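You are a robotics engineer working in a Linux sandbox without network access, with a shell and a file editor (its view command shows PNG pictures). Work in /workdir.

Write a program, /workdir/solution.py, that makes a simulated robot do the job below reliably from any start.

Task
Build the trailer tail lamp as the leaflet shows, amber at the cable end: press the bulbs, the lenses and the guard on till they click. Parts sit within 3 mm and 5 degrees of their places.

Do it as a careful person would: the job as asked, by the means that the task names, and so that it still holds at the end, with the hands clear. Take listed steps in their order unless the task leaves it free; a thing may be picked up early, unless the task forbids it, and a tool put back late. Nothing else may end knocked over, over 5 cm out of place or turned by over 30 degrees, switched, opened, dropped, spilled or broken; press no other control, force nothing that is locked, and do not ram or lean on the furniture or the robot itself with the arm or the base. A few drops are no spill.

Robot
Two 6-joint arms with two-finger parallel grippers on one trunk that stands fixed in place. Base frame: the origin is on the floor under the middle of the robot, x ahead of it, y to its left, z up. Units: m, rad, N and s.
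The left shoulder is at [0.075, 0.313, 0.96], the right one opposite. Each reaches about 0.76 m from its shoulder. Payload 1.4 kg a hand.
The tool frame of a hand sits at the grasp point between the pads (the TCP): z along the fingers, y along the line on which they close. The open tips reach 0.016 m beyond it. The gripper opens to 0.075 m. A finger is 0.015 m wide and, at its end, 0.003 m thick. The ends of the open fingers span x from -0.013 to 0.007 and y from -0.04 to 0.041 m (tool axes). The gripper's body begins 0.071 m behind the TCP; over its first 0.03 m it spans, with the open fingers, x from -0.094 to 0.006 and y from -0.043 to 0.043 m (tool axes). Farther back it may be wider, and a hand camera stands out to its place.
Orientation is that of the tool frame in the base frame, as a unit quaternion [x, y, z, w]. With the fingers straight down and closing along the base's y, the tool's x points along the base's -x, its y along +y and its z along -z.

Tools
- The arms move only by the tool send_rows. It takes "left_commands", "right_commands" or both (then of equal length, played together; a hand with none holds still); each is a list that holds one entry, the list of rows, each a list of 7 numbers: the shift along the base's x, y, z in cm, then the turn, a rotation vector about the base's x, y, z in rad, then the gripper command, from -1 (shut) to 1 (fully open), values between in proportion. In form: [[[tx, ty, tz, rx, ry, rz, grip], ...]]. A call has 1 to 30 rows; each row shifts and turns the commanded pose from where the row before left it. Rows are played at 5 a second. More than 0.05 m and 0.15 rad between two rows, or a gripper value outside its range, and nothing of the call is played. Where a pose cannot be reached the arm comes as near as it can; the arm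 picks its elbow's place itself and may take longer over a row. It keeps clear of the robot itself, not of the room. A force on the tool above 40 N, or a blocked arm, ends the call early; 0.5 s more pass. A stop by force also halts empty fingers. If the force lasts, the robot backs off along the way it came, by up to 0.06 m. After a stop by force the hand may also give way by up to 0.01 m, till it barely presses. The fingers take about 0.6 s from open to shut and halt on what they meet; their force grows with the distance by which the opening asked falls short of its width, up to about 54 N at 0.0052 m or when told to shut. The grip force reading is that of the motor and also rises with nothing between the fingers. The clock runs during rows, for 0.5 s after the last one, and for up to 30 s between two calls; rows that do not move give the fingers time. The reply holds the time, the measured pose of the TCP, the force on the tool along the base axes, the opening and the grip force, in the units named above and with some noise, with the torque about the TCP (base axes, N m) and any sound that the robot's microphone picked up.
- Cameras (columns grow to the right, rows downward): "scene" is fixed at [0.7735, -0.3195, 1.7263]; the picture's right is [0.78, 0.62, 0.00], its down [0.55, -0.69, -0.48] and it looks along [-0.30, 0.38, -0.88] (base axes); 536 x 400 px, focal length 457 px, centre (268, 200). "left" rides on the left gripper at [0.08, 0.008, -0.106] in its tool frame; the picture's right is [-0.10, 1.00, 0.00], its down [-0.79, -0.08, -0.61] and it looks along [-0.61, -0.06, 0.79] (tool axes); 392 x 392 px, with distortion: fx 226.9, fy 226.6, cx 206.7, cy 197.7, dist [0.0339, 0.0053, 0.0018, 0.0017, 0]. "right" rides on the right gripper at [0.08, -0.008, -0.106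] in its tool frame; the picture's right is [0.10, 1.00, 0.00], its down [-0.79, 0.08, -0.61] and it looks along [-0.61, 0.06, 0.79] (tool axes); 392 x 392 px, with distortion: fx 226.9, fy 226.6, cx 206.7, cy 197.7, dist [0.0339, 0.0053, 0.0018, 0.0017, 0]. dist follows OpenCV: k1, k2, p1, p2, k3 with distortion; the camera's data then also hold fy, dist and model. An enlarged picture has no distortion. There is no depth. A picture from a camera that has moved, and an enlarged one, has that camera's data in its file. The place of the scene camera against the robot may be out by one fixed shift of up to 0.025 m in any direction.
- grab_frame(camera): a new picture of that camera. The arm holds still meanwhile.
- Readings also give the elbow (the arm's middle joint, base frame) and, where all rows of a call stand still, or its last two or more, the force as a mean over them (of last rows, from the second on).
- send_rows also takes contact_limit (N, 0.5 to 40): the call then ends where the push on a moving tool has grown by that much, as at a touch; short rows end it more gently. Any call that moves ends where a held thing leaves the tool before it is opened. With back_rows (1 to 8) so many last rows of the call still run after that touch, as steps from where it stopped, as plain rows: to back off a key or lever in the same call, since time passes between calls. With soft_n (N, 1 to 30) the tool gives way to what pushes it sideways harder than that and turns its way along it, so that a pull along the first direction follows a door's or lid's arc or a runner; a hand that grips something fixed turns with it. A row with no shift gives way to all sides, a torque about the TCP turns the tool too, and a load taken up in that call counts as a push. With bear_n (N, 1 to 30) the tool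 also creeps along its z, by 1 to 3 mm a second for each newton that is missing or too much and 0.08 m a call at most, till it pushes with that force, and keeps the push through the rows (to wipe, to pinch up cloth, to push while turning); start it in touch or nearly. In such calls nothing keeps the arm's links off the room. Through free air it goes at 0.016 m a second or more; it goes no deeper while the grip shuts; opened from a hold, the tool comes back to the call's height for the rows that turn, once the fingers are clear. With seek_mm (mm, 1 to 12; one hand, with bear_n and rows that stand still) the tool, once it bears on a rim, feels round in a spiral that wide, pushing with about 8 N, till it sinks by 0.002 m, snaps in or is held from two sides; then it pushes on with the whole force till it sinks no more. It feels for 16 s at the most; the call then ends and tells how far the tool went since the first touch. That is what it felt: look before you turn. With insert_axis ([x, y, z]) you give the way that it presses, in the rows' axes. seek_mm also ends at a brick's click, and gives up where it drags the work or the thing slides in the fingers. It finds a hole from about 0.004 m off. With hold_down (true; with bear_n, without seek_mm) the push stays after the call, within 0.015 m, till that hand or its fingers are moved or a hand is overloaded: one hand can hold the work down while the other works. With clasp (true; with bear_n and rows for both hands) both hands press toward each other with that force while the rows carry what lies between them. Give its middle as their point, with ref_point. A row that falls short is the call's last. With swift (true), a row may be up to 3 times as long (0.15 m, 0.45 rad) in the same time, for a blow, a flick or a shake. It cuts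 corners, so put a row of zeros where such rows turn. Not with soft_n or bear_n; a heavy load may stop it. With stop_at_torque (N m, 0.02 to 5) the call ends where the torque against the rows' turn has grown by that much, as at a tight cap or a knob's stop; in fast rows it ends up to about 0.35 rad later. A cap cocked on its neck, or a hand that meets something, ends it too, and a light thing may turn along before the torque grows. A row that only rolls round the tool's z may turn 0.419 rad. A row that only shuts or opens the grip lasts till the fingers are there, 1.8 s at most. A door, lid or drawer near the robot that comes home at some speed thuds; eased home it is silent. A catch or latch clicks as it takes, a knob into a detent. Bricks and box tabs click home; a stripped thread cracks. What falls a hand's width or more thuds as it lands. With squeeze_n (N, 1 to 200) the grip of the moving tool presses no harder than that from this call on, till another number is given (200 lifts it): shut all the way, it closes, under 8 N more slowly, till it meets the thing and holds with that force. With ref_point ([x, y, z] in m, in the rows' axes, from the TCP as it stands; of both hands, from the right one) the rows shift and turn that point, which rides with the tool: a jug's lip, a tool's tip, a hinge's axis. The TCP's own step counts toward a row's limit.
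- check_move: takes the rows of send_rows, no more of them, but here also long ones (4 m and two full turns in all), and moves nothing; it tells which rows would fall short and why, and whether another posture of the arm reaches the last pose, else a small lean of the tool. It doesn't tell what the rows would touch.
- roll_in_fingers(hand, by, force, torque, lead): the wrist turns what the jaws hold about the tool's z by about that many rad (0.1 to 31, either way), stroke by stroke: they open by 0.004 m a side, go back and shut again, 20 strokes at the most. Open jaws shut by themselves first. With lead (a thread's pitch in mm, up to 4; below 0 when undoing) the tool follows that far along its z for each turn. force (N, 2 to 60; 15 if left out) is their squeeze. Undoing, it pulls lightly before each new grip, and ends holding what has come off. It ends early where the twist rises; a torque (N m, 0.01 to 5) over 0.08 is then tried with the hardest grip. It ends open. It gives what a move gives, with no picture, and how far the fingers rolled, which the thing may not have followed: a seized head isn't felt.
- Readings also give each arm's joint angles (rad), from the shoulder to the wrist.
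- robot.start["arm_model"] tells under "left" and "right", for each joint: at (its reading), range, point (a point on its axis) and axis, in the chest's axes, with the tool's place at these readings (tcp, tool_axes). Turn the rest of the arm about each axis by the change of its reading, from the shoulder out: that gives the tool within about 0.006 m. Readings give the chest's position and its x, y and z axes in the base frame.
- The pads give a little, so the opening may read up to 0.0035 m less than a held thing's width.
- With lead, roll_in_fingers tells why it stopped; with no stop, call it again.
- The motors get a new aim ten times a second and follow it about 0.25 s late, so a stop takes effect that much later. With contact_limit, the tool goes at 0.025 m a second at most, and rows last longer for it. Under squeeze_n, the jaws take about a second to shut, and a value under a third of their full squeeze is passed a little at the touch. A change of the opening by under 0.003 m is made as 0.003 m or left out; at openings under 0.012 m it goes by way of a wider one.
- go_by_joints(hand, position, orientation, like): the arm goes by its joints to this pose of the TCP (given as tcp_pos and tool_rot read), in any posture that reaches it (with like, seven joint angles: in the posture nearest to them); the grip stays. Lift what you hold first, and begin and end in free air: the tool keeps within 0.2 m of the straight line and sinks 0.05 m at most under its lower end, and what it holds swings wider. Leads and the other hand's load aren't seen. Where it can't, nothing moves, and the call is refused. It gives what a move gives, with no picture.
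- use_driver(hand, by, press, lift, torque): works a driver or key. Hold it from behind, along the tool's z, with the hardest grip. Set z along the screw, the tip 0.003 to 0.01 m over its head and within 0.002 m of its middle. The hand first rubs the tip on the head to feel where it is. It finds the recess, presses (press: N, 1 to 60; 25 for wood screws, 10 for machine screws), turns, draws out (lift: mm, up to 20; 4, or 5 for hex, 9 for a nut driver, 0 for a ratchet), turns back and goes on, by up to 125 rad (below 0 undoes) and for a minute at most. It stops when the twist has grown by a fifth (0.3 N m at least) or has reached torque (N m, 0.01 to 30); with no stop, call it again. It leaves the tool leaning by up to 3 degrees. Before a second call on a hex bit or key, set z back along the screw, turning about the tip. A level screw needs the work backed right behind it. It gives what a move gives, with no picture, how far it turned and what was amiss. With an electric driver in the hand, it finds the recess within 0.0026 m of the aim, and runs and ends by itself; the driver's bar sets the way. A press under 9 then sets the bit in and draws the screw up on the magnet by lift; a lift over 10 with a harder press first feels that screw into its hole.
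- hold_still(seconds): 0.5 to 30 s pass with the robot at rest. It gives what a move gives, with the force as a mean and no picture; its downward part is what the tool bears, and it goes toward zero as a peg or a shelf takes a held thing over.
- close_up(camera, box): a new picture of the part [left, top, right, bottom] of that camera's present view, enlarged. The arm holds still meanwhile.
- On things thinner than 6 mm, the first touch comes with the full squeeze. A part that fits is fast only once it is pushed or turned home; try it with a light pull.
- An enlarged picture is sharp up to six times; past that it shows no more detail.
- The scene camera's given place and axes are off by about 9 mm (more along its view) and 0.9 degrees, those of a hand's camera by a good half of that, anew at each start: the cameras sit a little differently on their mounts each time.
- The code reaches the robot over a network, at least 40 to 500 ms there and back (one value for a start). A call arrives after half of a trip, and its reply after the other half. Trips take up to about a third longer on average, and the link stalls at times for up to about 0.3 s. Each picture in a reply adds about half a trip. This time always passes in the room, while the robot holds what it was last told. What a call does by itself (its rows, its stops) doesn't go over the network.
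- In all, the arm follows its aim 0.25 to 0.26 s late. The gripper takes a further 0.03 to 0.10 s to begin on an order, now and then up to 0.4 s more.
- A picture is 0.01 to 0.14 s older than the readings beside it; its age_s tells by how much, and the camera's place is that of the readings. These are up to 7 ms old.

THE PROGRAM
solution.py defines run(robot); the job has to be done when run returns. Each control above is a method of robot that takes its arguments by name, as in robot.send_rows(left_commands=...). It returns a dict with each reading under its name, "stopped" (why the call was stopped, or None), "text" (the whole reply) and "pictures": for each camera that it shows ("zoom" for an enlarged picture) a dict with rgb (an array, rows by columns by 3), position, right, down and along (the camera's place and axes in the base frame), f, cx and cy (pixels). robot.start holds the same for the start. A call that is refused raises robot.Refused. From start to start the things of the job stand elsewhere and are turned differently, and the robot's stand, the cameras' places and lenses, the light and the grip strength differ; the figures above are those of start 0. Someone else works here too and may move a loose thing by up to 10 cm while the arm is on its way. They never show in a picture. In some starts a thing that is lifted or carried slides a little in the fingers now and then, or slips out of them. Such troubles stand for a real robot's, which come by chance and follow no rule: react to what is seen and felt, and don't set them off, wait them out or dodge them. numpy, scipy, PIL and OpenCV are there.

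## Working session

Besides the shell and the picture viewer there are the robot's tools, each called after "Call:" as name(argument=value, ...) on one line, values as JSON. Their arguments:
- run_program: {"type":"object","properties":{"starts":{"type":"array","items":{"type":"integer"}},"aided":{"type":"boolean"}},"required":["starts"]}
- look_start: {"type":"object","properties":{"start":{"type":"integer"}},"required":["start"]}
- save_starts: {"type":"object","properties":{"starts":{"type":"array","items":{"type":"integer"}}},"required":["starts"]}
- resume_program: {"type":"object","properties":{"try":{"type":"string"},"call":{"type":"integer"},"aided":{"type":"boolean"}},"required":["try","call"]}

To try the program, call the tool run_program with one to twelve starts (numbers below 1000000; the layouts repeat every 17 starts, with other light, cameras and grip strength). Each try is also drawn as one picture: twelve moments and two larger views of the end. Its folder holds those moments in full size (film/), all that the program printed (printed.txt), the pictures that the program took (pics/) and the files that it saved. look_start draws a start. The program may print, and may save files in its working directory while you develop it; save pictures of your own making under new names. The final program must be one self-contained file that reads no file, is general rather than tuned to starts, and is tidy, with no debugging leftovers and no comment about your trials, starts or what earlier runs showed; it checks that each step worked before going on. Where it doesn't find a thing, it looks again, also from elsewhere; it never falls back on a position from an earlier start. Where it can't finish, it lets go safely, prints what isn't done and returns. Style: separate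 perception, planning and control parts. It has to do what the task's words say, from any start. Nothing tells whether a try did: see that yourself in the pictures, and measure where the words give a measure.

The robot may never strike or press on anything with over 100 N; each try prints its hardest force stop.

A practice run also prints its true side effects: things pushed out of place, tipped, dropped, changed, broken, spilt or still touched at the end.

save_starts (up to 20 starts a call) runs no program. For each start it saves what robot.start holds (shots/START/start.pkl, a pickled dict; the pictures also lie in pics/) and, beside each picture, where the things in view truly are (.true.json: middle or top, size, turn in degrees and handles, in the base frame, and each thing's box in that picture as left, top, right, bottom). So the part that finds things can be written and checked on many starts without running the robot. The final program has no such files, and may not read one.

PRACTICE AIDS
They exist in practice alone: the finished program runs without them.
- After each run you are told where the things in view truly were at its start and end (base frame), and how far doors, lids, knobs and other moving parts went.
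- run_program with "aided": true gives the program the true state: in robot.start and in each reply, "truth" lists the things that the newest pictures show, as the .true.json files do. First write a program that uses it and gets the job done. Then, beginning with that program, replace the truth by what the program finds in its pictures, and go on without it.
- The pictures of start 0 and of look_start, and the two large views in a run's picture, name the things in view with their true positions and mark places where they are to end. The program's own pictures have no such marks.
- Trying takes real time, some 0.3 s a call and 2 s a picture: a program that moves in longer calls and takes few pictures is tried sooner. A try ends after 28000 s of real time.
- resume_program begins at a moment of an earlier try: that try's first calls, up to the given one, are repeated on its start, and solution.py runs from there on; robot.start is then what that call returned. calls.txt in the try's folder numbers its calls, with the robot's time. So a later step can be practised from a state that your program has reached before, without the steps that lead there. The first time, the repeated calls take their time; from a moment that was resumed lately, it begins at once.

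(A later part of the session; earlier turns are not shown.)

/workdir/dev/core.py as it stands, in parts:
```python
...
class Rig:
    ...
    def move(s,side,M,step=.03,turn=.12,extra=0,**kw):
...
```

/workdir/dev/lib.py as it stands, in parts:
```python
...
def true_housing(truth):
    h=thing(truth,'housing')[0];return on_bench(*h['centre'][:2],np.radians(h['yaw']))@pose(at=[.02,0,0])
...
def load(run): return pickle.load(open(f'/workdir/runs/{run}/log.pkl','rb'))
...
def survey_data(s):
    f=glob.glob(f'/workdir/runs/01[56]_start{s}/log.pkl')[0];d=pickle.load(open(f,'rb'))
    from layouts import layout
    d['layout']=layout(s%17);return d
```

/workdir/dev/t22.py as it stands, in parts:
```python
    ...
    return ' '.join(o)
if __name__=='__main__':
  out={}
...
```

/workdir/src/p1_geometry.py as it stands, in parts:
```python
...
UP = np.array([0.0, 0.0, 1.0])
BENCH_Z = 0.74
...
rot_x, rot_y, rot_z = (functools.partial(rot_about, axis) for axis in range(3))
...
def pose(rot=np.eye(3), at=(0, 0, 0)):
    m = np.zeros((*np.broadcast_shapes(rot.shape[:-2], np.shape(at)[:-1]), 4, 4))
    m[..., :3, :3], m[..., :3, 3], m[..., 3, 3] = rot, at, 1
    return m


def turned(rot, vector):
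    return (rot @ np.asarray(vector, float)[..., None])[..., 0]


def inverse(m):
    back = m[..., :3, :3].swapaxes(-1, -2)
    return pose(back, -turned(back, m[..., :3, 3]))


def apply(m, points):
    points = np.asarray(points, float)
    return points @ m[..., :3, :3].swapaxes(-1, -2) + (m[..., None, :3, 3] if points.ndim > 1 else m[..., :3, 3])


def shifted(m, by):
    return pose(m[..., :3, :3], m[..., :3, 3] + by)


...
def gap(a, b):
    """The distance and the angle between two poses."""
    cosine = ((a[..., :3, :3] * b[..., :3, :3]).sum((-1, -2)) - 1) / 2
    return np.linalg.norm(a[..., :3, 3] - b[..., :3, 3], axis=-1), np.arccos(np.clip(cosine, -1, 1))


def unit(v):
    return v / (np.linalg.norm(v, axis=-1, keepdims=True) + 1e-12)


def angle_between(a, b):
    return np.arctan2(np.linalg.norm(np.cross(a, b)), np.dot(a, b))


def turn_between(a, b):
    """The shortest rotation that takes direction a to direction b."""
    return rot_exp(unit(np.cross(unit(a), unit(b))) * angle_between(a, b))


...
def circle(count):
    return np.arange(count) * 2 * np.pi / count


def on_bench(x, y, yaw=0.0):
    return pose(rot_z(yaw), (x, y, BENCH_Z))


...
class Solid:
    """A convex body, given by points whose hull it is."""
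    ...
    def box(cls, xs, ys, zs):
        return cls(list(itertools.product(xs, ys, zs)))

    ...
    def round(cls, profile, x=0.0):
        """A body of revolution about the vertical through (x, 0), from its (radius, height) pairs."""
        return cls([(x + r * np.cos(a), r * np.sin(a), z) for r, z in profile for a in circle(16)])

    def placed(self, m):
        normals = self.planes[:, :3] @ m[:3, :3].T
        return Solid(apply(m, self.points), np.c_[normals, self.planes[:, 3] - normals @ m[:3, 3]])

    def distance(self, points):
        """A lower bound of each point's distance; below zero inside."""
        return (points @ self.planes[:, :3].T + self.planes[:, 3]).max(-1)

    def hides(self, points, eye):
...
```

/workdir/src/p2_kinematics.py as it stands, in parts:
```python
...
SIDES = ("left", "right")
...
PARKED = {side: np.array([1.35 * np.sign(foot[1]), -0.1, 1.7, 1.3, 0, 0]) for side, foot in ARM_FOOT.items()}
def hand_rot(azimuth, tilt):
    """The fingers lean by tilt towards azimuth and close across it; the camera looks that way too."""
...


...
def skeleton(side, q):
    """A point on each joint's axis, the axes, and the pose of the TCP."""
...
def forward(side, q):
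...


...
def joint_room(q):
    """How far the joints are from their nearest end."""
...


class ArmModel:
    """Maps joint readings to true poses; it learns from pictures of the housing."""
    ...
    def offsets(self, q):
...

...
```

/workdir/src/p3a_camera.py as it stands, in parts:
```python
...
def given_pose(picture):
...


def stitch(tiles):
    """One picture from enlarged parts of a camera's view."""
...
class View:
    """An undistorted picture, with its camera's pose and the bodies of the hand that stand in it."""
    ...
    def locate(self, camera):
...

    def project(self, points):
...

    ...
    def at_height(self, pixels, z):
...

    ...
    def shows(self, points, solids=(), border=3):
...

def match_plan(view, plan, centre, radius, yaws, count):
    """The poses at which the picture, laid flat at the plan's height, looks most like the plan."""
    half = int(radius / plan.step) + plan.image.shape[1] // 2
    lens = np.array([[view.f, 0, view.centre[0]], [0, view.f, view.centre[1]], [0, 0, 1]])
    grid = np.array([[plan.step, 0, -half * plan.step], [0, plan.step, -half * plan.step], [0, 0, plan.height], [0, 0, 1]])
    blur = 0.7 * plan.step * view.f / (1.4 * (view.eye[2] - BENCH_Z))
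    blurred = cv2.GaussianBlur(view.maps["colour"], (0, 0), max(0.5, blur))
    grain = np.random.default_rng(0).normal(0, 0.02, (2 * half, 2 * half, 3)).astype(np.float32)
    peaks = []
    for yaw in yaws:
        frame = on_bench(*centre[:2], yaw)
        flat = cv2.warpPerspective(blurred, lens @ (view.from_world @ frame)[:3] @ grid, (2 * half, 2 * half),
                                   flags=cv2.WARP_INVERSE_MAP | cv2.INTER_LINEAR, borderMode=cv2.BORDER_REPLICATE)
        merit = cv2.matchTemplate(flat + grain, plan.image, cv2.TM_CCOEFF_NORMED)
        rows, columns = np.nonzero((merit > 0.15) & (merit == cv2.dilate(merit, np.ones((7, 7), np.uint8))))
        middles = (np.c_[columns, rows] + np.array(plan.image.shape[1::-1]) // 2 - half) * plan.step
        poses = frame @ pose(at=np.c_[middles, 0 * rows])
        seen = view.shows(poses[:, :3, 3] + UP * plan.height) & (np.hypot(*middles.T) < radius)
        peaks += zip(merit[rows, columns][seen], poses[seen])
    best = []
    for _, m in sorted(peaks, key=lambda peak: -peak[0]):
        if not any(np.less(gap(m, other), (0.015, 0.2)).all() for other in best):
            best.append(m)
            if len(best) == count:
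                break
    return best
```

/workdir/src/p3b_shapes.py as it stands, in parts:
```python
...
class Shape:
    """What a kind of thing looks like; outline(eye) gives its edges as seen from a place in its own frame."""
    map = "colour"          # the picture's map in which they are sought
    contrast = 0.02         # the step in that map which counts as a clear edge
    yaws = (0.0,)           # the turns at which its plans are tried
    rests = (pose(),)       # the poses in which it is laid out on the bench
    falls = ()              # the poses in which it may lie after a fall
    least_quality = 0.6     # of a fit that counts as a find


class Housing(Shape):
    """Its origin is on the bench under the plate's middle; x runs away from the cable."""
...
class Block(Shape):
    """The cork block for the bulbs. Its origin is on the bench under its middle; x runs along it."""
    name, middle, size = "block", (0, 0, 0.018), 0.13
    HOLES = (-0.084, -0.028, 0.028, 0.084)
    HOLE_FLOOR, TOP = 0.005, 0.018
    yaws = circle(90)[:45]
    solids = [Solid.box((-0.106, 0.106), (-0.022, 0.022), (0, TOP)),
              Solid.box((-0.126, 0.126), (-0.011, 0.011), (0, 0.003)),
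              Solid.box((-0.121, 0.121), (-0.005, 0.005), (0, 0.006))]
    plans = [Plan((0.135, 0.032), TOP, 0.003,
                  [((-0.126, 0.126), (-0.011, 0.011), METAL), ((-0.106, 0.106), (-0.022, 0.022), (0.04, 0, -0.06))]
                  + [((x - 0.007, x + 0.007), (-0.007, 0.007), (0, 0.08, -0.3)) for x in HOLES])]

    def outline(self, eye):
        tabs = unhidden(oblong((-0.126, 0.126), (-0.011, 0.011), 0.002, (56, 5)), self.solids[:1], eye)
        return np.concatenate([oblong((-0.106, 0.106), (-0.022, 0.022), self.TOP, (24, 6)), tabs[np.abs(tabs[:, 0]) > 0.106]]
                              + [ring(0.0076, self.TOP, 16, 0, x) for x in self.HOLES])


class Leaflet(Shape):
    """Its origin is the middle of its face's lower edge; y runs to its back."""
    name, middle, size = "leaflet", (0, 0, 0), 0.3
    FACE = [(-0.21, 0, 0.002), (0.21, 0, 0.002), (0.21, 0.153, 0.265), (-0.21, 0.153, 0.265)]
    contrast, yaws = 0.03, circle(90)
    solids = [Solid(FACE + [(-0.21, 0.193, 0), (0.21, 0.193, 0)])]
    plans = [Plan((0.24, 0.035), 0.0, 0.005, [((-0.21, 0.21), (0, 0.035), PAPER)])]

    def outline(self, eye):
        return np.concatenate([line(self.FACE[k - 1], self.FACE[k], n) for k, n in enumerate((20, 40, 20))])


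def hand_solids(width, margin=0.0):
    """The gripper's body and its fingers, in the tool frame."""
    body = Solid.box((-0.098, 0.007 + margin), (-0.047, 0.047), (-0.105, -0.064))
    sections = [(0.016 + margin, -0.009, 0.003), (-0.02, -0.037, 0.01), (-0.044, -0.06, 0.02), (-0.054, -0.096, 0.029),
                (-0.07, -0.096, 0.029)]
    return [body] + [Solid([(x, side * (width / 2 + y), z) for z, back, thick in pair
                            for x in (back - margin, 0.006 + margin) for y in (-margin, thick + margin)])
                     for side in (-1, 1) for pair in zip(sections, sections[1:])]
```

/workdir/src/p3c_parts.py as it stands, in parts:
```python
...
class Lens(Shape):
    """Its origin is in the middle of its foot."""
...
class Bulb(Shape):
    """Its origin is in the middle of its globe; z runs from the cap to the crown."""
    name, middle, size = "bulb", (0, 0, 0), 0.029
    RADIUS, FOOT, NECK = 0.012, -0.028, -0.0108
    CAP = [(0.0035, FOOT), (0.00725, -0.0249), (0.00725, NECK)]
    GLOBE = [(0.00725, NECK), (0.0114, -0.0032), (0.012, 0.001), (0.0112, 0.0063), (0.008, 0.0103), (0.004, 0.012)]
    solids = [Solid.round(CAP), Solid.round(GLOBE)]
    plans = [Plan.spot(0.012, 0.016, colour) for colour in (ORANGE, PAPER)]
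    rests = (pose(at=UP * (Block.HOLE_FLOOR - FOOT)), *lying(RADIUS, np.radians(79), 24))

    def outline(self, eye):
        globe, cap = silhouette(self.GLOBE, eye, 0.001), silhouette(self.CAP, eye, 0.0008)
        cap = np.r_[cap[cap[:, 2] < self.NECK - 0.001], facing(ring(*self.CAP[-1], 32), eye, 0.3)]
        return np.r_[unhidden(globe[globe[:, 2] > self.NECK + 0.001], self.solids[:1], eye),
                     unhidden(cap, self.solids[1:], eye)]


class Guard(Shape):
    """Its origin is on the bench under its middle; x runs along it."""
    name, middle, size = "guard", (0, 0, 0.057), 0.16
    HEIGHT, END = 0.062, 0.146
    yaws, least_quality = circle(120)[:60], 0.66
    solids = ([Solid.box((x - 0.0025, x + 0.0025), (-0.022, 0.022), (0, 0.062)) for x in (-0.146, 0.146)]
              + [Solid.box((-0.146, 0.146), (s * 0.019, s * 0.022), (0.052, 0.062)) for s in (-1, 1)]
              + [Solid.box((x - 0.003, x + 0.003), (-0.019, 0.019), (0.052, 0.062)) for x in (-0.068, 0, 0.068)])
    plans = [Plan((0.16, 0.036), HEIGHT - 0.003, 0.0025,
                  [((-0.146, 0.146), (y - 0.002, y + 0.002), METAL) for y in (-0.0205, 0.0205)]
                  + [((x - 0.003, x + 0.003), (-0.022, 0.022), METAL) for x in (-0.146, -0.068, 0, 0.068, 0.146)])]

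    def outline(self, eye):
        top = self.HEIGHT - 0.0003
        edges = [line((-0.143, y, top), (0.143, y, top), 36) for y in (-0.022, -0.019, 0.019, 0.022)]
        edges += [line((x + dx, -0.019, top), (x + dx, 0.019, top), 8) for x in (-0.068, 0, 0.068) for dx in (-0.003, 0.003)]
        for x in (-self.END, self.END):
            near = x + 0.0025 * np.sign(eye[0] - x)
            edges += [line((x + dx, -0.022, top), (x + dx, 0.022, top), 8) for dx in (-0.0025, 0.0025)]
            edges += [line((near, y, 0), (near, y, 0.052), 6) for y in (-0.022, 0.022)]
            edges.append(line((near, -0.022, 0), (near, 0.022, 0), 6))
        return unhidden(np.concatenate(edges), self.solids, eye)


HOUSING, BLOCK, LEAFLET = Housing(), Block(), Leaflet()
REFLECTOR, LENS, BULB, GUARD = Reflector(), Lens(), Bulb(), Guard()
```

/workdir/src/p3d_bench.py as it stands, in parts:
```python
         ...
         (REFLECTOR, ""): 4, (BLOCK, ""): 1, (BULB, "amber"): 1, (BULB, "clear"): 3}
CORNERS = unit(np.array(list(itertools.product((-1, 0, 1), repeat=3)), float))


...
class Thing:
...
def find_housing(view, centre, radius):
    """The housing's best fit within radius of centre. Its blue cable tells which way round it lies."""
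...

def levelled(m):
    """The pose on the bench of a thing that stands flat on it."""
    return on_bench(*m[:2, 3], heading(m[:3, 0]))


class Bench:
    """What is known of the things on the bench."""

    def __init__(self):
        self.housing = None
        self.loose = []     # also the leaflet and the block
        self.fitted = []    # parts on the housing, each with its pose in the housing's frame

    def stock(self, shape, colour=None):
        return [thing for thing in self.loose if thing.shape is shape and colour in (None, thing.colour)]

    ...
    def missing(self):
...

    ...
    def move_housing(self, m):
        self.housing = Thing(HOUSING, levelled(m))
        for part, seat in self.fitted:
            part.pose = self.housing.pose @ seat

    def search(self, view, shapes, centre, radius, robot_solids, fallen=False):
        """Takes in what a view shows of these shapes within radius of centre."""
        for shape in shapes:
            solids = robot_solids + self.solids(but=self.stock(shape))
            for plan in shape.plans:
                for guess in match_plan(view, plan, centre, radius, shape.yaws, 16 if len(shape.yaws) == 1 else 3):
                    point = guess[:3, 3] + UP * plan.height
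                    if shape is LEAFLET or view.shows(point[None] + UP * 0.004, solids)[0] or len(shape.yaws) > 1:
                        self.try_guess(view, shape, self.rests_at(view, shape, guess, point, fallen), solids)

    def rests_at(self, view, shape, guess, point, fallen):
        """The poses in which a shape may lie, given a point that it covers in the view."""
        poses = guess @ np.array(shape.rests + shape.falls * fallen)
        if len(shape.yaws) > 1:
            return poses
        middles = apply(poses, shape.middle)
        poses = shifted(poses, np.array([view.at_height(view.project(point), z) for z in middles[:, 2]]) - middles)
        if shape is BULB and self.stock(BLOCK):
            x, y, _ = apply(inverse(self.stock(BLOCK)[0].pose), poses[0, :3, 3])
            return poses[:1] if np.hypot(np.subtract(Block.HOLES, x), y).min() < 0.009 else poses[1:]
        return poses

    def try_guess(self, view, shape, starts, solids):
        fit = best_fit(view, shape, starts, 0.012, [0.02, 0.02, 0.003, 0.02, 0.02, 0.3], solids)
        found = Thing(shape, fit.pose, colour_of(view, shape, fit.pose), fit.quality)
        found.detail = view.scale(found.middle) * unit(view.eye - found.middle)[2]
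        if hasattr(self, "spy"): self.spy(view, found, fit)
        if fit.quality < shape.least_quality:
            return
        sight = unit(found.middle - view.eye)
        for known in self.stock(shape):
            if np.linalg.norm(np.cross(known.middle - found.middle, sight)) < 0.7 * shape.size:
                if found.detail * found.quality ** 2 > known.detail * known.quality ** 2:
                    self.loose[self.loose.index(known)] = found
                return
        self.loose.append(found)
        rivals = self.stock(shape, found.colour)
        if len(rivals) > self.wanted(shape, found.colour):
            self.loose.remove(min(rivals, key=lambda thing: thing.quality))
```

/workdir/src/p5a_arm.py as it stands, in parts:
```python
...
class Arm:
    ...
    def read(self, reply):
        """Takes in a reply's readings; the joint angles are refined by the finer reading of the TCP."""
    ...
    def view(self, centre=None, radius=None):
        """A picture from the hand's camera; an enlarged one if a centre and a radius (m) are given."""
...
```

```bash
cd /workdir; python3 - <<'E'
p='src/p3d_bench.py';s=open(p).read()
s=s.replace('''        if hasattr(self, "spy"): self.spy(view, found, fit)
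''','')
old=s[s.index('def levelled(m):'):s.index('class Bench:')]
s=s.replace(old,'''def at_rest(shape, m):
    """The nearest pose in which a shape can lie still on the bench."""
    rest = min(shape.rests + shape.falls, key=lambda rest: abs(rest[2, 2] - m[2, 2]))
    axis = unit(m[:3, 2] * (1, 1, 0)) * np.hypot(*rest[:2, 2]) + UP * rest[2, 2]
    return pose(turn_between(m[:3, 2], axis) @ m[:3, :3], (*m[:2, 3], BENCH_Z + rest[2, 3]))


''')
s=s.replace('Thing(HOUSING, levelled(m))','Thing(HOUSING, at_rest(HOUSING, m))')
s=s.replace('found = Thing(shape, fit.pose, colour_of','found = Thing(shape, at_rest(shape, fit.pose), colour_of')
s=s.replace('''        self.fitted = []    # parts on the housing, each with its pose in the housing's frame
''','''        self.fitted = []    # parts on the housing, each with its pose in the housing's frame
        self.ground = []    # points at which things have been seen to lie
''')
old=s[s.index('    def search(self'):s.index('    def rests_at(')]
s=s.replace(old,'''    def search(self, view, centre, radius, robot_solids, fallen=False):
        """Takes in what a view shows, within radius of centre, of the kinds that are missing."""
        for shape in dict.fromkeys(shape for shape, _ in self.missing()):
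            if shape is BULB and not self.stock(BLOCK):
                continue
            solids = robot_solids + self.solids(but=self.stock(shape))
            for plan in shape.plans:
                for guess in match_plan(view, plan, centre, radius, shape.yaws, shape.guesses, solids):
                    self.try_guess(view, shape, self.rests_at(view, shape, guess, plan.height, fallen), solids)

''')
s=s.replace('''    def rests_at(self, view, shape, guess, point, fallen):
        """The poses in which a shape may lie, given a point that it covers in the view."""''','''    def rests_at(self, view, shape, guess, height, fallen):
        """The poses in which a shape may lie where its plan was matched."""''')
s=s.replace('''        poses = shifted(poses, np.array([view.at_height(view.project(point), z) for z in middles[:, 2]]) - middles)
        if shape is BULB and self.stock(BLOCK):''','''        pixel = view.project(guess[:3, 3] + UP * height)
        poses = shifted(poses, np.array([view.at_height(pixel, z) for z in middles[:, 2]]) - middles)
        if shape is BULB:''')
s=s.replace('''[0.02, 0.02, 0.003, 0.02, 0.02, 0.3], solids)
        found''','''[0.02, 0.02, shape.height_doubt, 0.02, 0.02, 0.3], solids)
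        found''')
s=s.replace('''        self.loose.append(found)
''','''        self.loose.append(found)
        self.ground.append(found.pose[:2, 3])
''')
open(p,'w').write(s)
p='src/p3a_camera.py';s=open(p).read()
s=s.replace('def match_plan(view, plan, centre, radius, yaws, count):','def match_plan(view, plan, centre, radius, yaws, count, solids=()):')
old=s[s.index('        middles = (np.c_[columns, rows]'):s.index('    best = []\n')]
s=s.replace(old,'''        middles = (np.c_[columns, rows] + np.array(plan.image.shape[1::-1]) // 2 - half) * plan.step
        poses = frame @ pose(at=np.c_[middles, 0 * rows])
        seen = view.shows(poses[:, :3, 3] + UP * plan.height) & (np.hypot(*middles.T) < radius)
        peaks += zip(merit[rows, columns][seen], poses[seen])
    poses = np.reshape([m for _, m in sorted(peaks, key=lambda peak: -peak[0])[:40 * count]], (-1, 4, 4))
''')
s=s.replace('''    for _, m in sorted(peaks, key=lambda peak: -peak[0]):
''','''    for m in poses[view.shows(poses[:, :3, 3] + UP * plan.height, solids)]:
''')
open(p,'w').write(s)
p='src/p3b_shapes.py';s=open(p).read()
s=s.replace('''    rests = (pose(),)  ''','''    guesses = 16            # how many of their best matches are followed up
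    height_doubt = 0.003    # how far a fit may move it up or down
    rests = (pose(),)  ''')
s=s.replace('yaws = circle(90)[:45]','yaws, guesses = circle(90)[:45], 12').replace('contrast, yaws = 0.03, circle(90)','contrast, yaws, guesses, least_quality = 0.03, circle(90), 3, 0.7')
old=s[s.index('def hand_solids'):]
s=s.replace(old,'''# Sections of a finger in the tool frame: z, the x of its back edge, and its thickness.
FINGER = np.array([(0.016, -0.013, 0.003), (0, -0.0215, 0.006), (-0.02, -0.037, 0.01), (-0.041, -0.054, 0.02),
                   (-0.054, -0.096, 0.029), (-0.07, -0.096, 0.029)])
FINGER_FRONT = 0.007
PALM = Solid.box((-0.098, 0.007), (-0.047, 0.047), (-0.105, -0.064))
TRUNK = [Solid.box((-0.1, 0.16), (-0.44, 0.44), (0.8, 0.85)), Solid.box((-0.1, 0.115), (-0.36, 0.36), (0.85, 1.06))]


def hand_solids(width, margin=0.0015):
    """The gripper's body and its fingers, in the tool frame."""
    return [PALM] + [Solid([(x, side * (width / 2 + y), z + margin) for z, back, thick in FINGER[pair]
                            for x in (back, FINGER_FRONT + margin) for y in (-margin, thick + margin)])
                     for side in (-1, 1) for pair in ([0, 2], [2, 3], [3, 4, 5])]


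def arm_solids(model, q):
    """An arm's links and its hand, roughly."""
    joints, _, tcp = skeleton(model.side, q)
    ends = apply(model.foot, np.r_[joints[1:5], apply(tcp, [(-0.03, 0, -0.06)])])
    return [Solid(np.r_[a + 0.05 * CORNERS, b + 0.05 * CORNERS]) for a, b in zip(ends, ends[1:])]
''')
open(p,'w').write(s)
p='src/p3c_parts.py';s=open(p).read()
s=s.replace('yaws, least_quality = circle(120)[:60], 0.66','yaws, guesses, least_quality = circle(120)[:60], 4, 0.68')
s=s.replace('''    solids = [Solid.round(CAP), Solid.round(GLOBE)]
''','''    height_doubt, least_quality = 0.0005, 0.65
    solids = [Solid.round(CAP), Solid.round(GLOBE)]
''')
open(p,'w').write(s)
p='src/p3d_bench.py';s=open(p).read()
l='CORNERS = unit(np.array(list(itertools.product((-1, 0, 1), repeat=3)), float))\n'
s=s.replace(l,'');open(p,'w').write(s)
p='src/p1_geometry.py';s=open(p).read()
s=s.replace('''def angle_between(''','''CORNERS = unit(np.array(list(itertools.product((-1.0, 0.0, 1.0), repeat=3))))


def angle_between(''')
s=s.replace('''    def distance(self, points):
        """A lower bound of each point's distance; below zero inside."""
        return (points @ self.planes[:, :3].T + self.planes[:, 3]).max(-1)
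''','''    def distance(self, points):
        """Each point's distance from the box around the body."""
        return np.linalg.norm(np.maximum(np.maximum(self.low - points, points - self.high), 0), axis=-1)
''')
open(p,'w').write(s)
E
cat > src/p4a_room.py <<'E'


# ======================================================================================================
# Planning, 1: room for the hand
# ======================================================================================================

TALLEST_PART = 0.062
RISE = 0.055    # the hand comes and goes straight up and down by this much, and looks from there


class Relief:
    """The height of whatever stands on the bench, on a grid."""
    STEP, CORNER, CELLS = 0.002, np.array([0.0, -1.0]), np.array([550, 1000])

    def __init__(self, solids, floor=0.0):
        self.maps = {0: np.full(self.CELLS[::-1], BENCH_Z + floor, np.float32)}
        for solid in solids:
            cells = self.cells(solid.points)
            low, high = cells.min(0), cells.max(0) + 1
            covered = cv2.fillConvexPoly(np.zeros((high - low)[::-1], np.uint8), cv2.convexHull(cells - low), 1)
            rows, columns = np.nonzero(covered)
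            places = (np.c_[columns, rows] + low) * self.STEP + self.CORNER
            roof = solid.planes[solid.planes[:, 2] > 0.05]
            top = (-(places @ roof[:, :2].T + roof[:, 3]) / roof[:, 2]).min(1)
            np.maximum.at(self.maps[0], (rows + low[1], columns + low[0]), top)

    def cells(self, points):
        return np.clip((points[..., :2] - self.CORNER) / self.STEP + 0.5, 0, self.CELLS - 1).astype(np.int32)

    def headroom(self, points, margin):
        """How far the lowest of each set of points is above all that stands within margin of it."""
        steps = round(margin / self.STEP)
        if steps not in self.maps:
            square = cv2.dilate(self.maps[0], np.ones((3, 3), np.uint8), iterations=(steps + 1) // 2)
            self.maps[steps] = cv2.dilate(square, cv2.getStructuringElement(cv2.MORPH_CROSS, (3, 3)), iterations=steps // 2)
        cells = self.cells(points)
        return (points[..., 2] - self.maps[steps][cells[..., 1], cells[..., 0]]).min(-1)


def finger_points(width, depths):
    """Points on the edges of both fingers, in the tool frame, for each of a stack of openings."""
    z, back, thick = FINGER[::-1].T
    half = np.asarray(width)[..., None, None] / 2
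    edges = np.array([(x, side * y, depth, side) for depth in depths for side in (-1, 1)
                      for x in np.linspace(np.interp(depth, z, back), FINGER_FRONT, 3)
                      for y in (-0.005 if depth > 0 else 0, np.interp(depth, z, thick))])
    return edges[:, :3] + half * edges[:, 3:] * (0, 1, 0)


def finger_ends(tcp, width):
    return apply(tcp, finger_points(width, (0.016, 0.008, 0, -0.01, -0.02, -0.03)))


BODY_POINTS = np.array([*itertools.product(np.linspace(-0.098, 0.007, 5), np.linspace(-0.047, 0.047, 4), [-0.064]),
                        *PALM.points, (0.03, 0, -0.116), (0.055, 0, -0.116),
                        *((x, y, z) for x, z in ((0.091, -0.1), (0.107, -0.12), (0.087, -0.135)) for y in (-0.021, 0, 0.021))])


def hand_body(tcp, width):
    return np.concatenate([apply(tcp, BODY_POINTS), apply(tcp, finger_points(width, (-0.041, -0.054)))], -2)


def arm_headroom(relief, model, q, margin):
    """The headroom of the forearm and of the wrist's motors, taken as balls."""
    joints, axes, _ = skeleton(model.side, q + model.offsets(q))
    balls = np.stack([joints[..., 2:4, :].mean(-2), joints[..., 3, :], joints[..., 4, :],
                      joints[..., 4, :] - 0.07 * axes[..., 4, :]], -2)
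    return relief.headroom(apply(model.foot, balls), 0.044 + margin) - 0.048


def trunk_room(model, q, width):
    """How much more than needed the hand is off the robot's trunk: as the robot reckons it, and truly."""
    rooms = []
    for tcp, needed in ((forward(model.side, q), 0.026), (forward(model.side, q + model.offsets(q)), 0.01)):
        points = np.concatenate([hand_body(tcp, width), apply(tcp, finger_points(width, (0.016, -0.01)))], -2)
        rooms += [solid.distance(points).min(-1) - needed for solid in TRUNK]
    return np.min(rooms, axis=0)


def working_cost(relief, model, tcp, width):
    """How awkward each of a stack of working poses is; infinite if the hand does not fit or reach."""
    q = model.joints(tcp)
    raised = model.joints(shifted(tcp, UP * RISE))
    room = np.minimum(joint_room(q), joint_room(raised) + 0.02)
    cost = np.where(room > 0.04, 2 * np.maximum(0, 1 - room / 0.35) ** 2, np.inf)
    left = np.nonzero(room > 0.04)[0]
    ends, body = finger_ends(tcp[left], width[left]), hand_body(tcp[left], width[left])
    tightness, clear = np.full(len(left), np.inf), np.arange(len(left))
    for margin, price in ((0.002, 2.5), (0.004, 1.0), (0.006, 0.4), (0.01, 0.0)):
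        clear = clear[(relief.headroom(ends[clear], margin) > 0.002) & (relief.headroom(body[clear], 2 * margin) > 1.5 * margin)]
        tightness[clear] = price
    cost[left] += tightness
    left = left[tightness < np.inf]
    room = np.min([trunk_room(model, q[left], width[left]), trunk_room(model, raised[left], width[left]),
                   arm_headroom(relief, model, q[left], 0.012) - 0.005], axis=0)
    cost[left] += np.where(room > 0, np.maximum(0, 1 - room / 0.015), np.inf)
    return cost


def travel_room(relief, model, q, width, load, margin=0.02):
    """The headroom at each of a stack of postures; load: the points of what is held, in the tool frame."""
    tcp = model.tcp(q)
    points = np.concatenate([hand_body(tcp, width), apply(tcp, np.r_[finger_points(width, (0.016, -0.01)), load])], -2)
    return np.minimum(relief.headroom(points, margin), arm_headroom(relief, model, q, margin))


def joint_distance(a, b):
    return np.abs((a - b) * (1.6, 1.4, 1.2, 1, 1, 0.8)).max(-1)


def ladder(model, q, width):
    """Postures that lead away from q: straight up as far as that goes, then drawn in. Also how many are straight."""
    raised = model.joints(shifted(model.tcp(q), UP * np.arange(0.02, 0.15, 0.02)[:, None]))
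    fine = (joint_room(raised) > 0.015) & (trunk_room(model, np.nan_to_num(raised), width) > 0)
    rungs = np.r_[[q], raised[np.cumprod(fine) > 0]]
    drawn_in = np.r_[q[0], PARKED[model.side][1:]]
    return np.r_[rungs, np.linspace(rungs[-1], drawn_in, 4)[1:]], len(rungs)


def route(relief, model, start, goal, width, load):
    """Joint waypoints from start to goal that keep well above the relief; None if there are none."""
    def price(a, b):
        q = np.moveaxis(np.linspace(*np.broadcast_arrays(a, b), 20), 0, -2)
        height, trunk = travel_room(relief, model, q, width, load).min(-1), trunk_room(model, q, width).min(-1)
        return joint_distance(a, b) + 150 * np.maximum(0, 0.025 - height) + 600 * np.maximum(0, -trunk)

    ladders = []
    for end in (start, goal):
        rungs, straight = ladder(model, end, width)
        steps = np.r_[joint_distance(rungs[:straight - 1], rungs[1:straight]), price(rungs[straight - 1:-1], rungs[straight:])]
        ladders.append((rungs, np.r_[0, np.cumsum(steps)]))
    (up, up_price), (down, down_price) = ladders
    total = up_price[:, None] + price(up[:, None], down[None]) + down_price
    i, j = np.unravel_index(total.argmin(), total.shape)
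    return [*up[1:i + 1], *down[j::-1]] if total[i, j] < 25 else None


def viewpoints(relief, model, point, distances):
    """Postures from which the hand's camera has a point in the free part of its picture, and their cameras' places."""
    rots = hand_rot(circle(24)[:, None], np.linspace(-0.4, 0.8, 7)).reshape(-1, 3, 3)
    eyes = point - np.multiply.outer(distances, turned(rots @ model.mount[:3, :3], unit(np.array([0, -0.3, 1]))))
    q = model.joints(pose(rots, eyes - turned(rots, model.mount[:3, 3]))).reshape(-1, 6)
    q, eyes = q[joint_room(q) > 0.1], eyes.reshape(-1, 3)[joint_room(q) > 0.1]
    clear = (travel_room(relief, model, q, FULL_OPENING, NO_LOAD, 0.04) > 0.04) & (trunk_room(model, q, FULL_OPENING) > 0.015)
    return q[clear], eyes[clear]
E
cat > src/p4b_planner.py <<'E'


# ======================================================================================================
# Planning, 2: how each part is held, and how it gets to its seat
# ======================================================================================================

@dataclass(frozen=True, eq=False)
class Hold:
    tcp: np.ndarray     # in the part's frame
    width: float        # of the part between the pads
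    cost: float = 0.0


def hold(width, height, tilt, along, depth, cost=0.0, lean=np.eye(3)):
    """The hold in which the part's axis, at this height, lies at (along, 0, depth) in the tool frame."""
    tcp = pose(lean @ hand_rot(0, np.radians(tilt)), UP * height) @ pose(at=(-along, 0, -depth))
    return Hold(tcp, width, cost + min(0.6, 0.2 * ((tilt - 15) / 30) ** 2))


def tip_middle(tilt):
    """Where across the pads to take a thing, so that a leaning hand's lower corner does not reach far below it."""
    return np.interp(tilt, (-30, 0, 30), (-0.007, -0.002, 0.002))


ACROSS = rot_z(np.pi / 2)
TILTS = (-35, -25, -12, 0, 12, 22, 32, 42, 50, 56)
SIDEWAYS = (-150, -135, -120, -90, -65, 65, 90, 120, 135, 150, 180)
PRESS_TILTS = (8, 18, 30, 42)
GUARD_HOLDS = ((-10, -0.0066, 0.0105), (0, -0.006, 0.0095), (10, -0.004, 0.011), (20, -0.0024, 0.012),
               (30, -0.001, 0.012), (40, 0.001, 0.0115), (50, 0.0033, 0.01), (58, 0.0045, 0.0078))


@dataclass(frozen=True, eq=False)
class Method:
    """How a kind of part is fitted. Heights are those of its origin in the housing's frame."""
    seat: float
    release: float      # where it is let go
    entry: float        # where it is lined up, just clear of its seat's rim
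    squeeze: float
    slack: float        # by how much the jaws open beyond the part
    holds: list
    presses: list       # the shut fingers on its top
    turns: np.ndarray = field(default_factory=lambda: circle(72))


def presses(top, lean=np.eye(3)):
    return [hold(0, top, tilt, 0.005 if tilt < 10 else 0.0065, 0.016, 0.015 * tilt, lean) for tilt in PRESS_TILTS]


METHODS = {
    REFLECTOR: Method(0.018, 0.029, 0.039, 20, 0.013, presses=[], holds=[
        *(hold(0.046, 0.017, tilt, tip_middle(tilt), 0.010) for tilt in TILTS),
        *(hold(0.046, 0.011, tilt, -0.002, 0.010, 0.5) for tilt in SIDEWAYS)]),
    BULB: Method(0.046, 0.054, 0.065, 15, 0.010, presses=presses(Bulb.RADIUS), holds=[
        *(hold(0.024, 0, tilt, -0.004 if tilt > 0 else 0, 0.011, 0.03 * abs(skew), rot_x(np.radians(skew)))
          for tilt in (-110, -95, -79, -62, -45, -35, -31, -27, -12, 0, 15, 30, 45, 50, 55, 62, 79, 95, 110)
          for skew in (-25, -12, 0, 12, 25)),
        *(hold(0.024, 0, tilt, -0.002, 0.011, 1.5, rot_x(np.radians(skew))) for tilt in (-79, 79) for skew in (-42, 42)),
        *(hold(0.040, -0.008, 0, -0.002, 0.0115, 1.5, rot_y(np.radians(79)) @ across) for across in (ACROSS, ACROSS.T))]),
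    LENS: Method(0.022, 0.025, 0.045, 25, 0.014, presses=presses(Lens.HEIGHT), holds=[
        *(hold(0.056, 0.026, tilt, tip_middle(tilt) / 2, 0.007) for tilt in TILTS),
        *(hold(0.056, 0.029, tilt, 0.003, depth, cost) for tilt in (56, 59, 61) for depth, cost in ((0.012, 0.6), (0.017, 2))),
        *(hold(0.056, 0.02, tilt, -0.002, 0.007, 0.5) for tilt in SIDEWAYS)]),
    GUARD: Method(0.018, 0.020, 0.038, 40, 0.018, presses=presses(Guard.HEIGHT, ACROSS), turns=circle(2), holds=[
        hold(0.006, 0.057, *place, lean=ACROSS) for place in GUARD_HOLDS])}


@dataclass
class Move:
    """A way for one arm to meet a part: the part's pose, turned about its own axis to suit, and the hold."""
    cost: float
    side: str
    part: np.ndarray
    hold: Hold

    @property
    def tcp(self):
        return self.part @ self.hold.tcp


class Planner:
    RELAY = 2.5     # the cost of setting a part down and taking it anew

    def __init__(self, bench, models):
        self.bench, self.models = bench, models
        self.failures = []      # hand poses that did not work

    def relief(self, but=(), floor=0.0):
        solids = self.bench.solids(but)
        if not self.bench.stock(LEAFLET):
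            solids += self.behind_housing()
        return Relief(solids, floor)

    def behind_housing(self):
        """The room in which the leaflet may stand, for as long as it has not been seen."""
        housing = self.bench.housing.pose
        back = housing @ pose(rot_z(0 if housing[:2, 1] @ housing[:2, 3] > 0 else np.pi))
        return [LEAFLET.solids[0].placed(back @ pose(at=(x, 0.15, 0))) for x in (-0.2, 0.2)]

    def options(self, side, relief, method, holds, poses, slack):
        """For each pose of a part (all lying alike) and each hold: the least cost, and the part's pose turned to suit."""
        turns = pose(rot_z(method.turns))
        grips = turns @ np.array([each.tcp for each in holds])[:, None]
        widths = np.array([each.width + slack for each in holds])
        first = poses[0] @ grips
        lowest = apply(first, finger_points(widths[:, None], (0.016,)))[..., 2].min(-1)
        h, t = np.nonzero((lowest > BENCH_Z + 0.002) & (first[..., 2, 2] < -0.3) & (np.abs(first[..., 2, 1]) < 0.45))
        table = np.full((len(poses), *grips.shape[:2]), np.inf)
        for row, m in zip(table, poses):
            tcp = m @ grips[h, t]
            row[h, t] = working_cost(relief, self.models[side], tcp, widths[h]) + 2 * np.abs(tcp[:, 2, 1])
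            for failed_side, failed in self.failures:
                distance, angle = gap(tcp, failed)
                row[h, t] += (failed_side == side) * (distance < 0.04) * np.maximum(0, 1.2 - 2 * angle)
        unready = 0.0 if self.models[side].sightings else 0.6
        return table.min(2) + unready, poses[:, None] @ turns[table.argmin(2)]

    def transfers(self, relief, method, poses, seat):
        """For each arm, pose of the part and hold: the cost of taking it and putting it straight on its seat."""
        costs = {}
        for side in SIDES:
            put = self.options(side, relief, method, method.holds, seat[None], method.slack)[0][0]
            useful = np.nonzero(put < np.inf)[0]
            costs[side] = np.full((len(poses), len(put)), np.inf)
            if len(useful):
                holds = [method.holds[k] for k in useful]
                costs[side][:, useful] = (self.options(side, relief, method, holds, poses, method.slack)[0]
                                          + put[useful] + [each.cost for each in holds])
        return costs

    def free_spots(self, relief, count=14):
        """Free places among the things, spread evenly, from the one nearest to the housing on."""
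        centre = self.bench.housing.pose[:3, 3]
        hull = ConvexHull([centre[:2], *self.bench.ground], qhull_options="QJ").equations
        points = centre + np.array([*itertools.product(*[np.arange(-0.45, 0.45, 0.02)] * 2, [0.0])])
        points = points[((points[:, :2] @ hull[:, :2].T + hull[:, 2]).max(1) < -0.01)
                        & (relief.headroom(points[:, None], 0.06) > -0.001)]
        away = np.linalg.norm(points - centre, axis=1)
        spots = []
        while len(points) and len(spots) < count:
            spots.append(points[away.argmin()])
            apart = np.linalg.norm(points - spots[-1], axis=1) > 0.08
            points, away = points[apart], away[apart]
        return spots

    def relays(self, relief, part, seat):
        """Ways to lay a part down, as stacks of poses that lie alike, each with the cost of going on to its seat."""
        method, spots = METHODS[part.shape], self.free_spots(relief)
        if part.shape is BULB:
            ways = [BULB.rests[1::2]]
        else:
            ways = [part.shape.rests] + ([part.shape.falls[1::3]] if part.pose[2, 2] < -0.5 else [])
        for rests in ways if spots else []:
            poses = (pose(at=spots)[:, None] @ np.array(rests)).reshape(-1, 4, 4)
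            onward = np.min([costs.min(1) for costs in self.transfers(relief, method, poses, seat).values()], axis=0)
            onward += self.RELAY + 2 * gap(poses, seat)[0]
            if (onward < np.inf).any():
                yield poses[onward < np.inf], onward[onward < np.inf]

    def fetch(self, parts, seat):
        """The part that is easiest to bring to a seat, and the move that takes it; None if there is none."""
        method, choices = METHODS[parts[0].shape], []
        reliefs = [self.relief(but=[part]) for part in parts]
        for part, relief in zip(parts, reliefs):
            for side, costs in self.transfers(relief, method, part.pose[None], seat).items():
                choices.append((costs.min(), part, relief, side, method.holds[costs.argmin()]))
        if min(choice[0] for choice in choices) > self.RELAY + 2:
            relays = list(self.relays(self.relief(), parts[0], seat))
            for (part, relief), side in itertools.product(zip(parts, reliefs), SIDES):
                take = self.options(side, relief, method, method.holds, part.pose[None], method.slack)[0][0]
                take += [each.cost for each in method.holds]
                easiest = [k for k in np.argsort(take)[:8] if take[k] < np.inf]
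                for poses, onward in relays if easiest else []:
                    holds = [method.holds[k] for k in easiest]
                    costs = (self.options(side, relief, method, holds, poses, method.slack)[0] + onward[:, None]).min(0)
                    costs += take[easiest]
                    choices.append((costs.min(), part, relief, side, holds[costs.argmin()]))
        cost, part, relief, side, chosen = min(choices, key=lambda choice: choice[0])
        if cost == np.inf:
            return None
        turned_part = self.options(side, relief, method, [chosen], part.pose[None], method.slack)[1][0, 0]
        return part, Move(cost, side, turned_part, chosen)

    def put(self, side, part, held, seat):
        """The move that puts a held part on its seat."""
        method = METHODS[part.shape]
        costs, poses = self.options(side, self.relief(), method, [held], seat[None], method.slack)
        return Move(costs[0, 0], side, poses[0, 0], held)

    def lay_down(self, side, part, held, seat):
        """The move that lays a held part where it is best taken anew; None if there is none."""
        method, relief, moves = METHODS[part.shape], self.relief(), []
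        for poses, onward in self.relays(relief, part, seat):
            costs, turned_poses = self.options(side, relief, method, [held], poses, method.slack)
            costs = costs[:, 0] + onward
            moves.append(Move(costs.min(), side, turned_poses[costs.argmin(), 0], held))
        return min((move for move in moves if move.cost < np.inf), key=lambda move: move.cost, default=None)

    def press(self, part):
        """The move that sets shut fingers on a part's top; None if there is none."""
        method, relief, moves = METHODS[part.shape], self.relief(but=[part]), []
        for side in SIDES:
            costs, poses = self.options(side, relief, method, method.presses, part.pose[None], 0.0)
            moves += [Move(cost + each.cost, side, m, each) for cost, m, each in zip(costs[0], poses[0], method.presses)]
        return min((move for move in moves if move.cost < np.inf), key=lambda move: move.cost, default=None)

    def viewpoint(self, point, sides, used=()):
        """The arm and the posture that see a point best, unlike the camera places already used; None if there is none."""
        relief, choices = self.relief(floor=TALLEST_PART), []
        for side in sides:
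            for q, eye in zip(*viewpoints(relief, self.models[side], point, np.array([0.3, 0.36, 0.44]))):
                cost = np.linalg.norm(eye - point) ** 2 / (eye - point)[2] + 0.3 * max(0, 0.3 - joint_room(q))
                cost += 0.3 * sum(np.linalg.norm(eye - other) < 0.1 for other in used)
                choices.append((cost + (0 if self.models[side].sightings else 0.15), side, q))
        return min(choices, key=lambda choice: choice[0])[1:] if choices else None

    def sighting_postures(self, side, start, count):
        """Postures, as unlike as can be, from which the housing is seen; in the order of a short tour from start."""
        relief, model = self.relief(floor=TALLEST_PART), self.models[side]
        points = apply(self.bench.housing.pose, [(x, 0, 0.03) for x in (-0.07, 0, 0.07)])
        pool = np.concatenate([viewpoints(relief, model, point, np.array([0.2, 0.24, 0.28]))[0] for point in points])
        chosen = [start]
        for _ in range(min(count, len(pool))):
            apart = np.linalg.norm((pool[:, None] - chosen) * (1.5, 1.2, 1, 1, 1, 0.7), axis=2).min(1)
            chosen.append(pool[apart.argmax()])
        tour = [chosen.pop(0)]
        while chosen:
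            tour.append(chosen.pop(np.linalg.norm(np.array(chosen) - tour[-1], axis=1).argmin()))
        return tour[1:]
E
sed -i 's/^BACKLASH = .*/&\nFULL_OPENING, NO_LOAD = 0.075, np.zeros((0, 3))/' src/p2_kinematics.py
cat > dev/t23.py <<'E'
# offline planning on scene-mosaic worlds
from lib import *
def models():
    M={}
    for side in SIDES:
        s=1 if side=='left' else -1
        M[side]=ArmModel(side,given_pose(dict(right=[-.1*s,1,0],down=[-.79,-.08*s,-.61],along=[-.61,-.06*s,.79],position=[.08,.008*s,-.106])));M[side].sightings=[1]
    return M
def world(s):
    f=f'/tmp/world{s}.pkl';d=survey_data(s);H=true_housing(d['layout']);B=Bench();B.move_housing(H)
    if not os.path.exists(f):
        v=View(stitch(d['tiles']));F=find_housing(v,(.45,0),.55)
        if F: 
            v.locate(H@inverse(F.pose)@v.pose);B.search(v,H[:3,3],.62,[])
        pickle.dump([(t.shape.name,t.pose,t.colour) for t in B.loose],open(f,'wb'));B.loose=[]
    seen=pickle.load(open(f,'rb'))
    for n,m,c in seen:
        if n in('leaflet','block','bulb'): B.loose.append(Thing(globals()[n.upper()],m,c))
    for t in d['layout']:
        for S in(GUARD,LENS,REFLECTOR):
            if S.name in t['name']: B.loose.append(Thing(S,on_bench(*t['centre'][:2],np.radians(t['yaw'])),''))
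    if not B.stock(LEAFLET): B.loose.append(Thing(LEAFLET,H@pose(at=(0,.26,0))))
    B.ground=[t.pose[:2,3] for t in B.loose];return B
def desc(mv):
    z=mv.tcp[:3,2];x=mv.tcp[:3,0];return '%s%.1f(t%d)'%(mv.side[0],mv.cost,np.degrees(np.arcsin(-x[2])))
if __name__=='__main__':
  for s in map(int,sys.argv[1:]):
    B=world(s);P=Planner(B,models());o=[];t0=time.time()
    for S in(REFLECTOR,BULB,LENS,GUARD):
        M=METHODS[S];o.append('|'+S.name[0].upper())
        for x in Housing.WELLS if S is not GUARD else [0]:
            if not B.stock(S): break
            seat=B.housing.pose@pose(at=(x,0,M.release))
            for k in range(3):
                r=P.fetch(B.stock(S),seat)
                if r is None: o.append('NONE%s'%[np.round(t.pose[:2,3],2) for t in B.stock(S)]);B.loose=[t for t in B.loose if t.shape is not S];break
                part,mv=r;B.loose.remove(part);put=P.put(mv.side,part,mv.hold,seat)
                if put.cost>mv.cost:
                    l=P.lay_down(mv.side,part,mv.hold,seat);part.pose=at_rest(S,l.part);B.loose.append(part);o.append(desc(mv)+'relay');continue
                part.pose=B.housing.pose@pose(at=(x,0,M.seat));B.fitted.append((part,pose(at=(x,0,M.seat))));o.append(desc(mv))
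                if M.presses:
                    p=P.press(part)
                    if p is None or p.cost>1: o.append('press'+(desc(p) if p else 'NONE'))
                break
    print(s%17,*o,'%.0fs'%(time.time()-t0),flush=True)
E
cd dev; export OMP_NUM_THREADS=1; (python3 t23.py 17 18 19 20 21 22 23 24 25 > /tmp/r.txt 2>&1 &) ; python3 t23.py 26 27 28 29 30 31 32 33; sleep 10; cat /tmp/r.txt
```

```text
9 |R l0.0(t12) l0.0(t12) l0.0(t12) l0.0(t22) |B |L r0.6(t42) r0.7(t50) r0.2(t0) r1.0(t56) |G l0.0(t20) 2s
10 |R r0.0(t12) r0.0(t12) r0.0(t22) r0.1(t32) |B |L r0.1(t0) r0.1(t0) r0.3(t0) r0.7(t50) |G r0.0(t9) 2s
11 |R r0.0(t12) r0.0(t12) r0.0(t22) r0.2(t42) |B |L r0.1(t0) r0.1(t0) r0.1(t0) r0.5(t22) |G r0.0(t9) 2s
12 |R l0.0(t12) l0.0(t12) l0.0(t12) l0.1(t32) |B l0.9(t47) l5.4(t-4)relay l0.3(t-28) NONE[array([0.18, 0.16])] |L r0.4(t22) r0.4(t22) r0.7(t50) r2.3(t59) |G l0.0(t9) 4s
13 |R l0.1(t32) r0.1(t32) l0.3(t50) l3.6(t50)relay r0.1(t32) |B r0.5(t47) l0.8(t-23) r8.6(t5)relay r0.4(t-23) |L r0.1(t0) r0.1(t0) r0.1(t0) r1.0(t56) |G r3.1(t40)relay r0.0(t9) 4s
14 |R l0.0(t12) l0.0(t12) l0.0(t12) l0.9(t-24) |B l0.8(t-23) r0.7(t47) l1.5(t-23) NONE[array([0.79, 0.15])] |L r0.5(t32) r0.6(t42) r1.0(t56) l4.2(t59) |G l0.0(t20) 3s
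15 |R l0.0(t12) l0.0(t12) l0.0(t22) l0.7(t-24) |B r1.5(t-23) l4.1(t0)relay l0.3(t-28) NONE[array([0.18, 0.06]), array([ 0.57, -0.12])] |L r0.4(t22) r0.5(t32) r0.6(t42) r1.3(t50) |G l0.0(t20) 4s
16 |R l0.0(t12) l0.0(t12) l0.9(t-24) NONE[array([0.2 , 0.09])] |B l4.4(t33)relay l0.3(t-28) l4.6(t15)relay l0.3(t-28) r5.4(t0)relay r0.3(t-28) r8.6(t-10)relay r0.3(t-28) |L r0.5(t32) r0.6(t42) r1.0(t56) r0.4(t50) |G l0.0(t9) 8s
0 |R l0.0(t12) l0.0(t12) l0.0(t12) l0.2(t42) |B l0.6(t-33) l4.6(t15)relay l0.3(t-28) l4.9(t0)relay l0.3(t-28) NONE[array([0.37, 0.02])] |L r0.7(t50) r1.0(t56) r2.0(t59) r2.3(t59) |G l0.0(t20) 6s
1 |R r0.0(t12) r0.1(t32) r0.1(t32) r0.2(t42) |B r4.6(t-15)relay r0.3(t-28) l5.2(t19)relay l0.3(t-28) r6.1(t-15)relay r0.3(t-28) NONE[array([ 0.19, -0.22])] |L r0.1(t0) r0.1(t0) r0.1(t0) r0.3(t0) |G r0.0(t9) 7s
2 |R l0.0(t12) l0.0(t12) l0.0(t22) l4.1(t-11)relay l0.1(t32) |B r0.4(t-23) r0.9(t-23) l4.3(t-15)relay l0.3(t-28) r5.0(t4)relay r0.3(t-28) |L r0.7(t50) r1.0(t56) l5.5(t56) NONE[array([ 0.79, -0.14])] |G l1.4(t-9) 7s
3 |R r0.0(t12) r0.0(t22) r0.2(t42) r0.5(t32) |B |L r0.1(t0) r0.1(t0) r1.0(t56) r1.0(t56) |G r0.0(t9) 1s
4 |R r0.0(t12) r0.0(t22) r0.2(t42) r0.2(t42) |B |L r0.1(t0) r0.1(t0) r0.1(t0) r1.0(t56) |G r0.0(t9) 2s
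5 |R r0.0(t12) r0.0(t12) r0.1(t32) r0.2(t42) |B r0.7(t-28) r3.8(t0)relay r0.3(t-28) r4.8(t0)relay r0.3(t-28) r6.0(t17)relay r0.3(t-28) |L r0.1(t0) r0.1(t0) r0.1(t0) r1.0(t56) |G r0.0(t20) 6s
6 |R r0.0(t12) r0.0(t12) r0.0(t22) r0.1(t32) |B |L r0.1(t0) r0.1(t0) r0.5(t32) r1.0(t56) |G r0.0(t20) 2s
7 |R r0.0(t12) r0.0(t22) r0.3(t50) NONE[array([ 0.19, -0.33])] |B |L r0.1(t0) r0.4(t22) r1.0(t56) r0.1(t32) |G r0.0(t9) 2s
8 |R l0.0(t12) l0.0(t12) l0.0(t12) NONE[array([0.19, 0.29])] |B |L l0.1(t0) l1.0(t56) r0.7(t50) r0.1(t32) |G l0.0(t9) 2s
```

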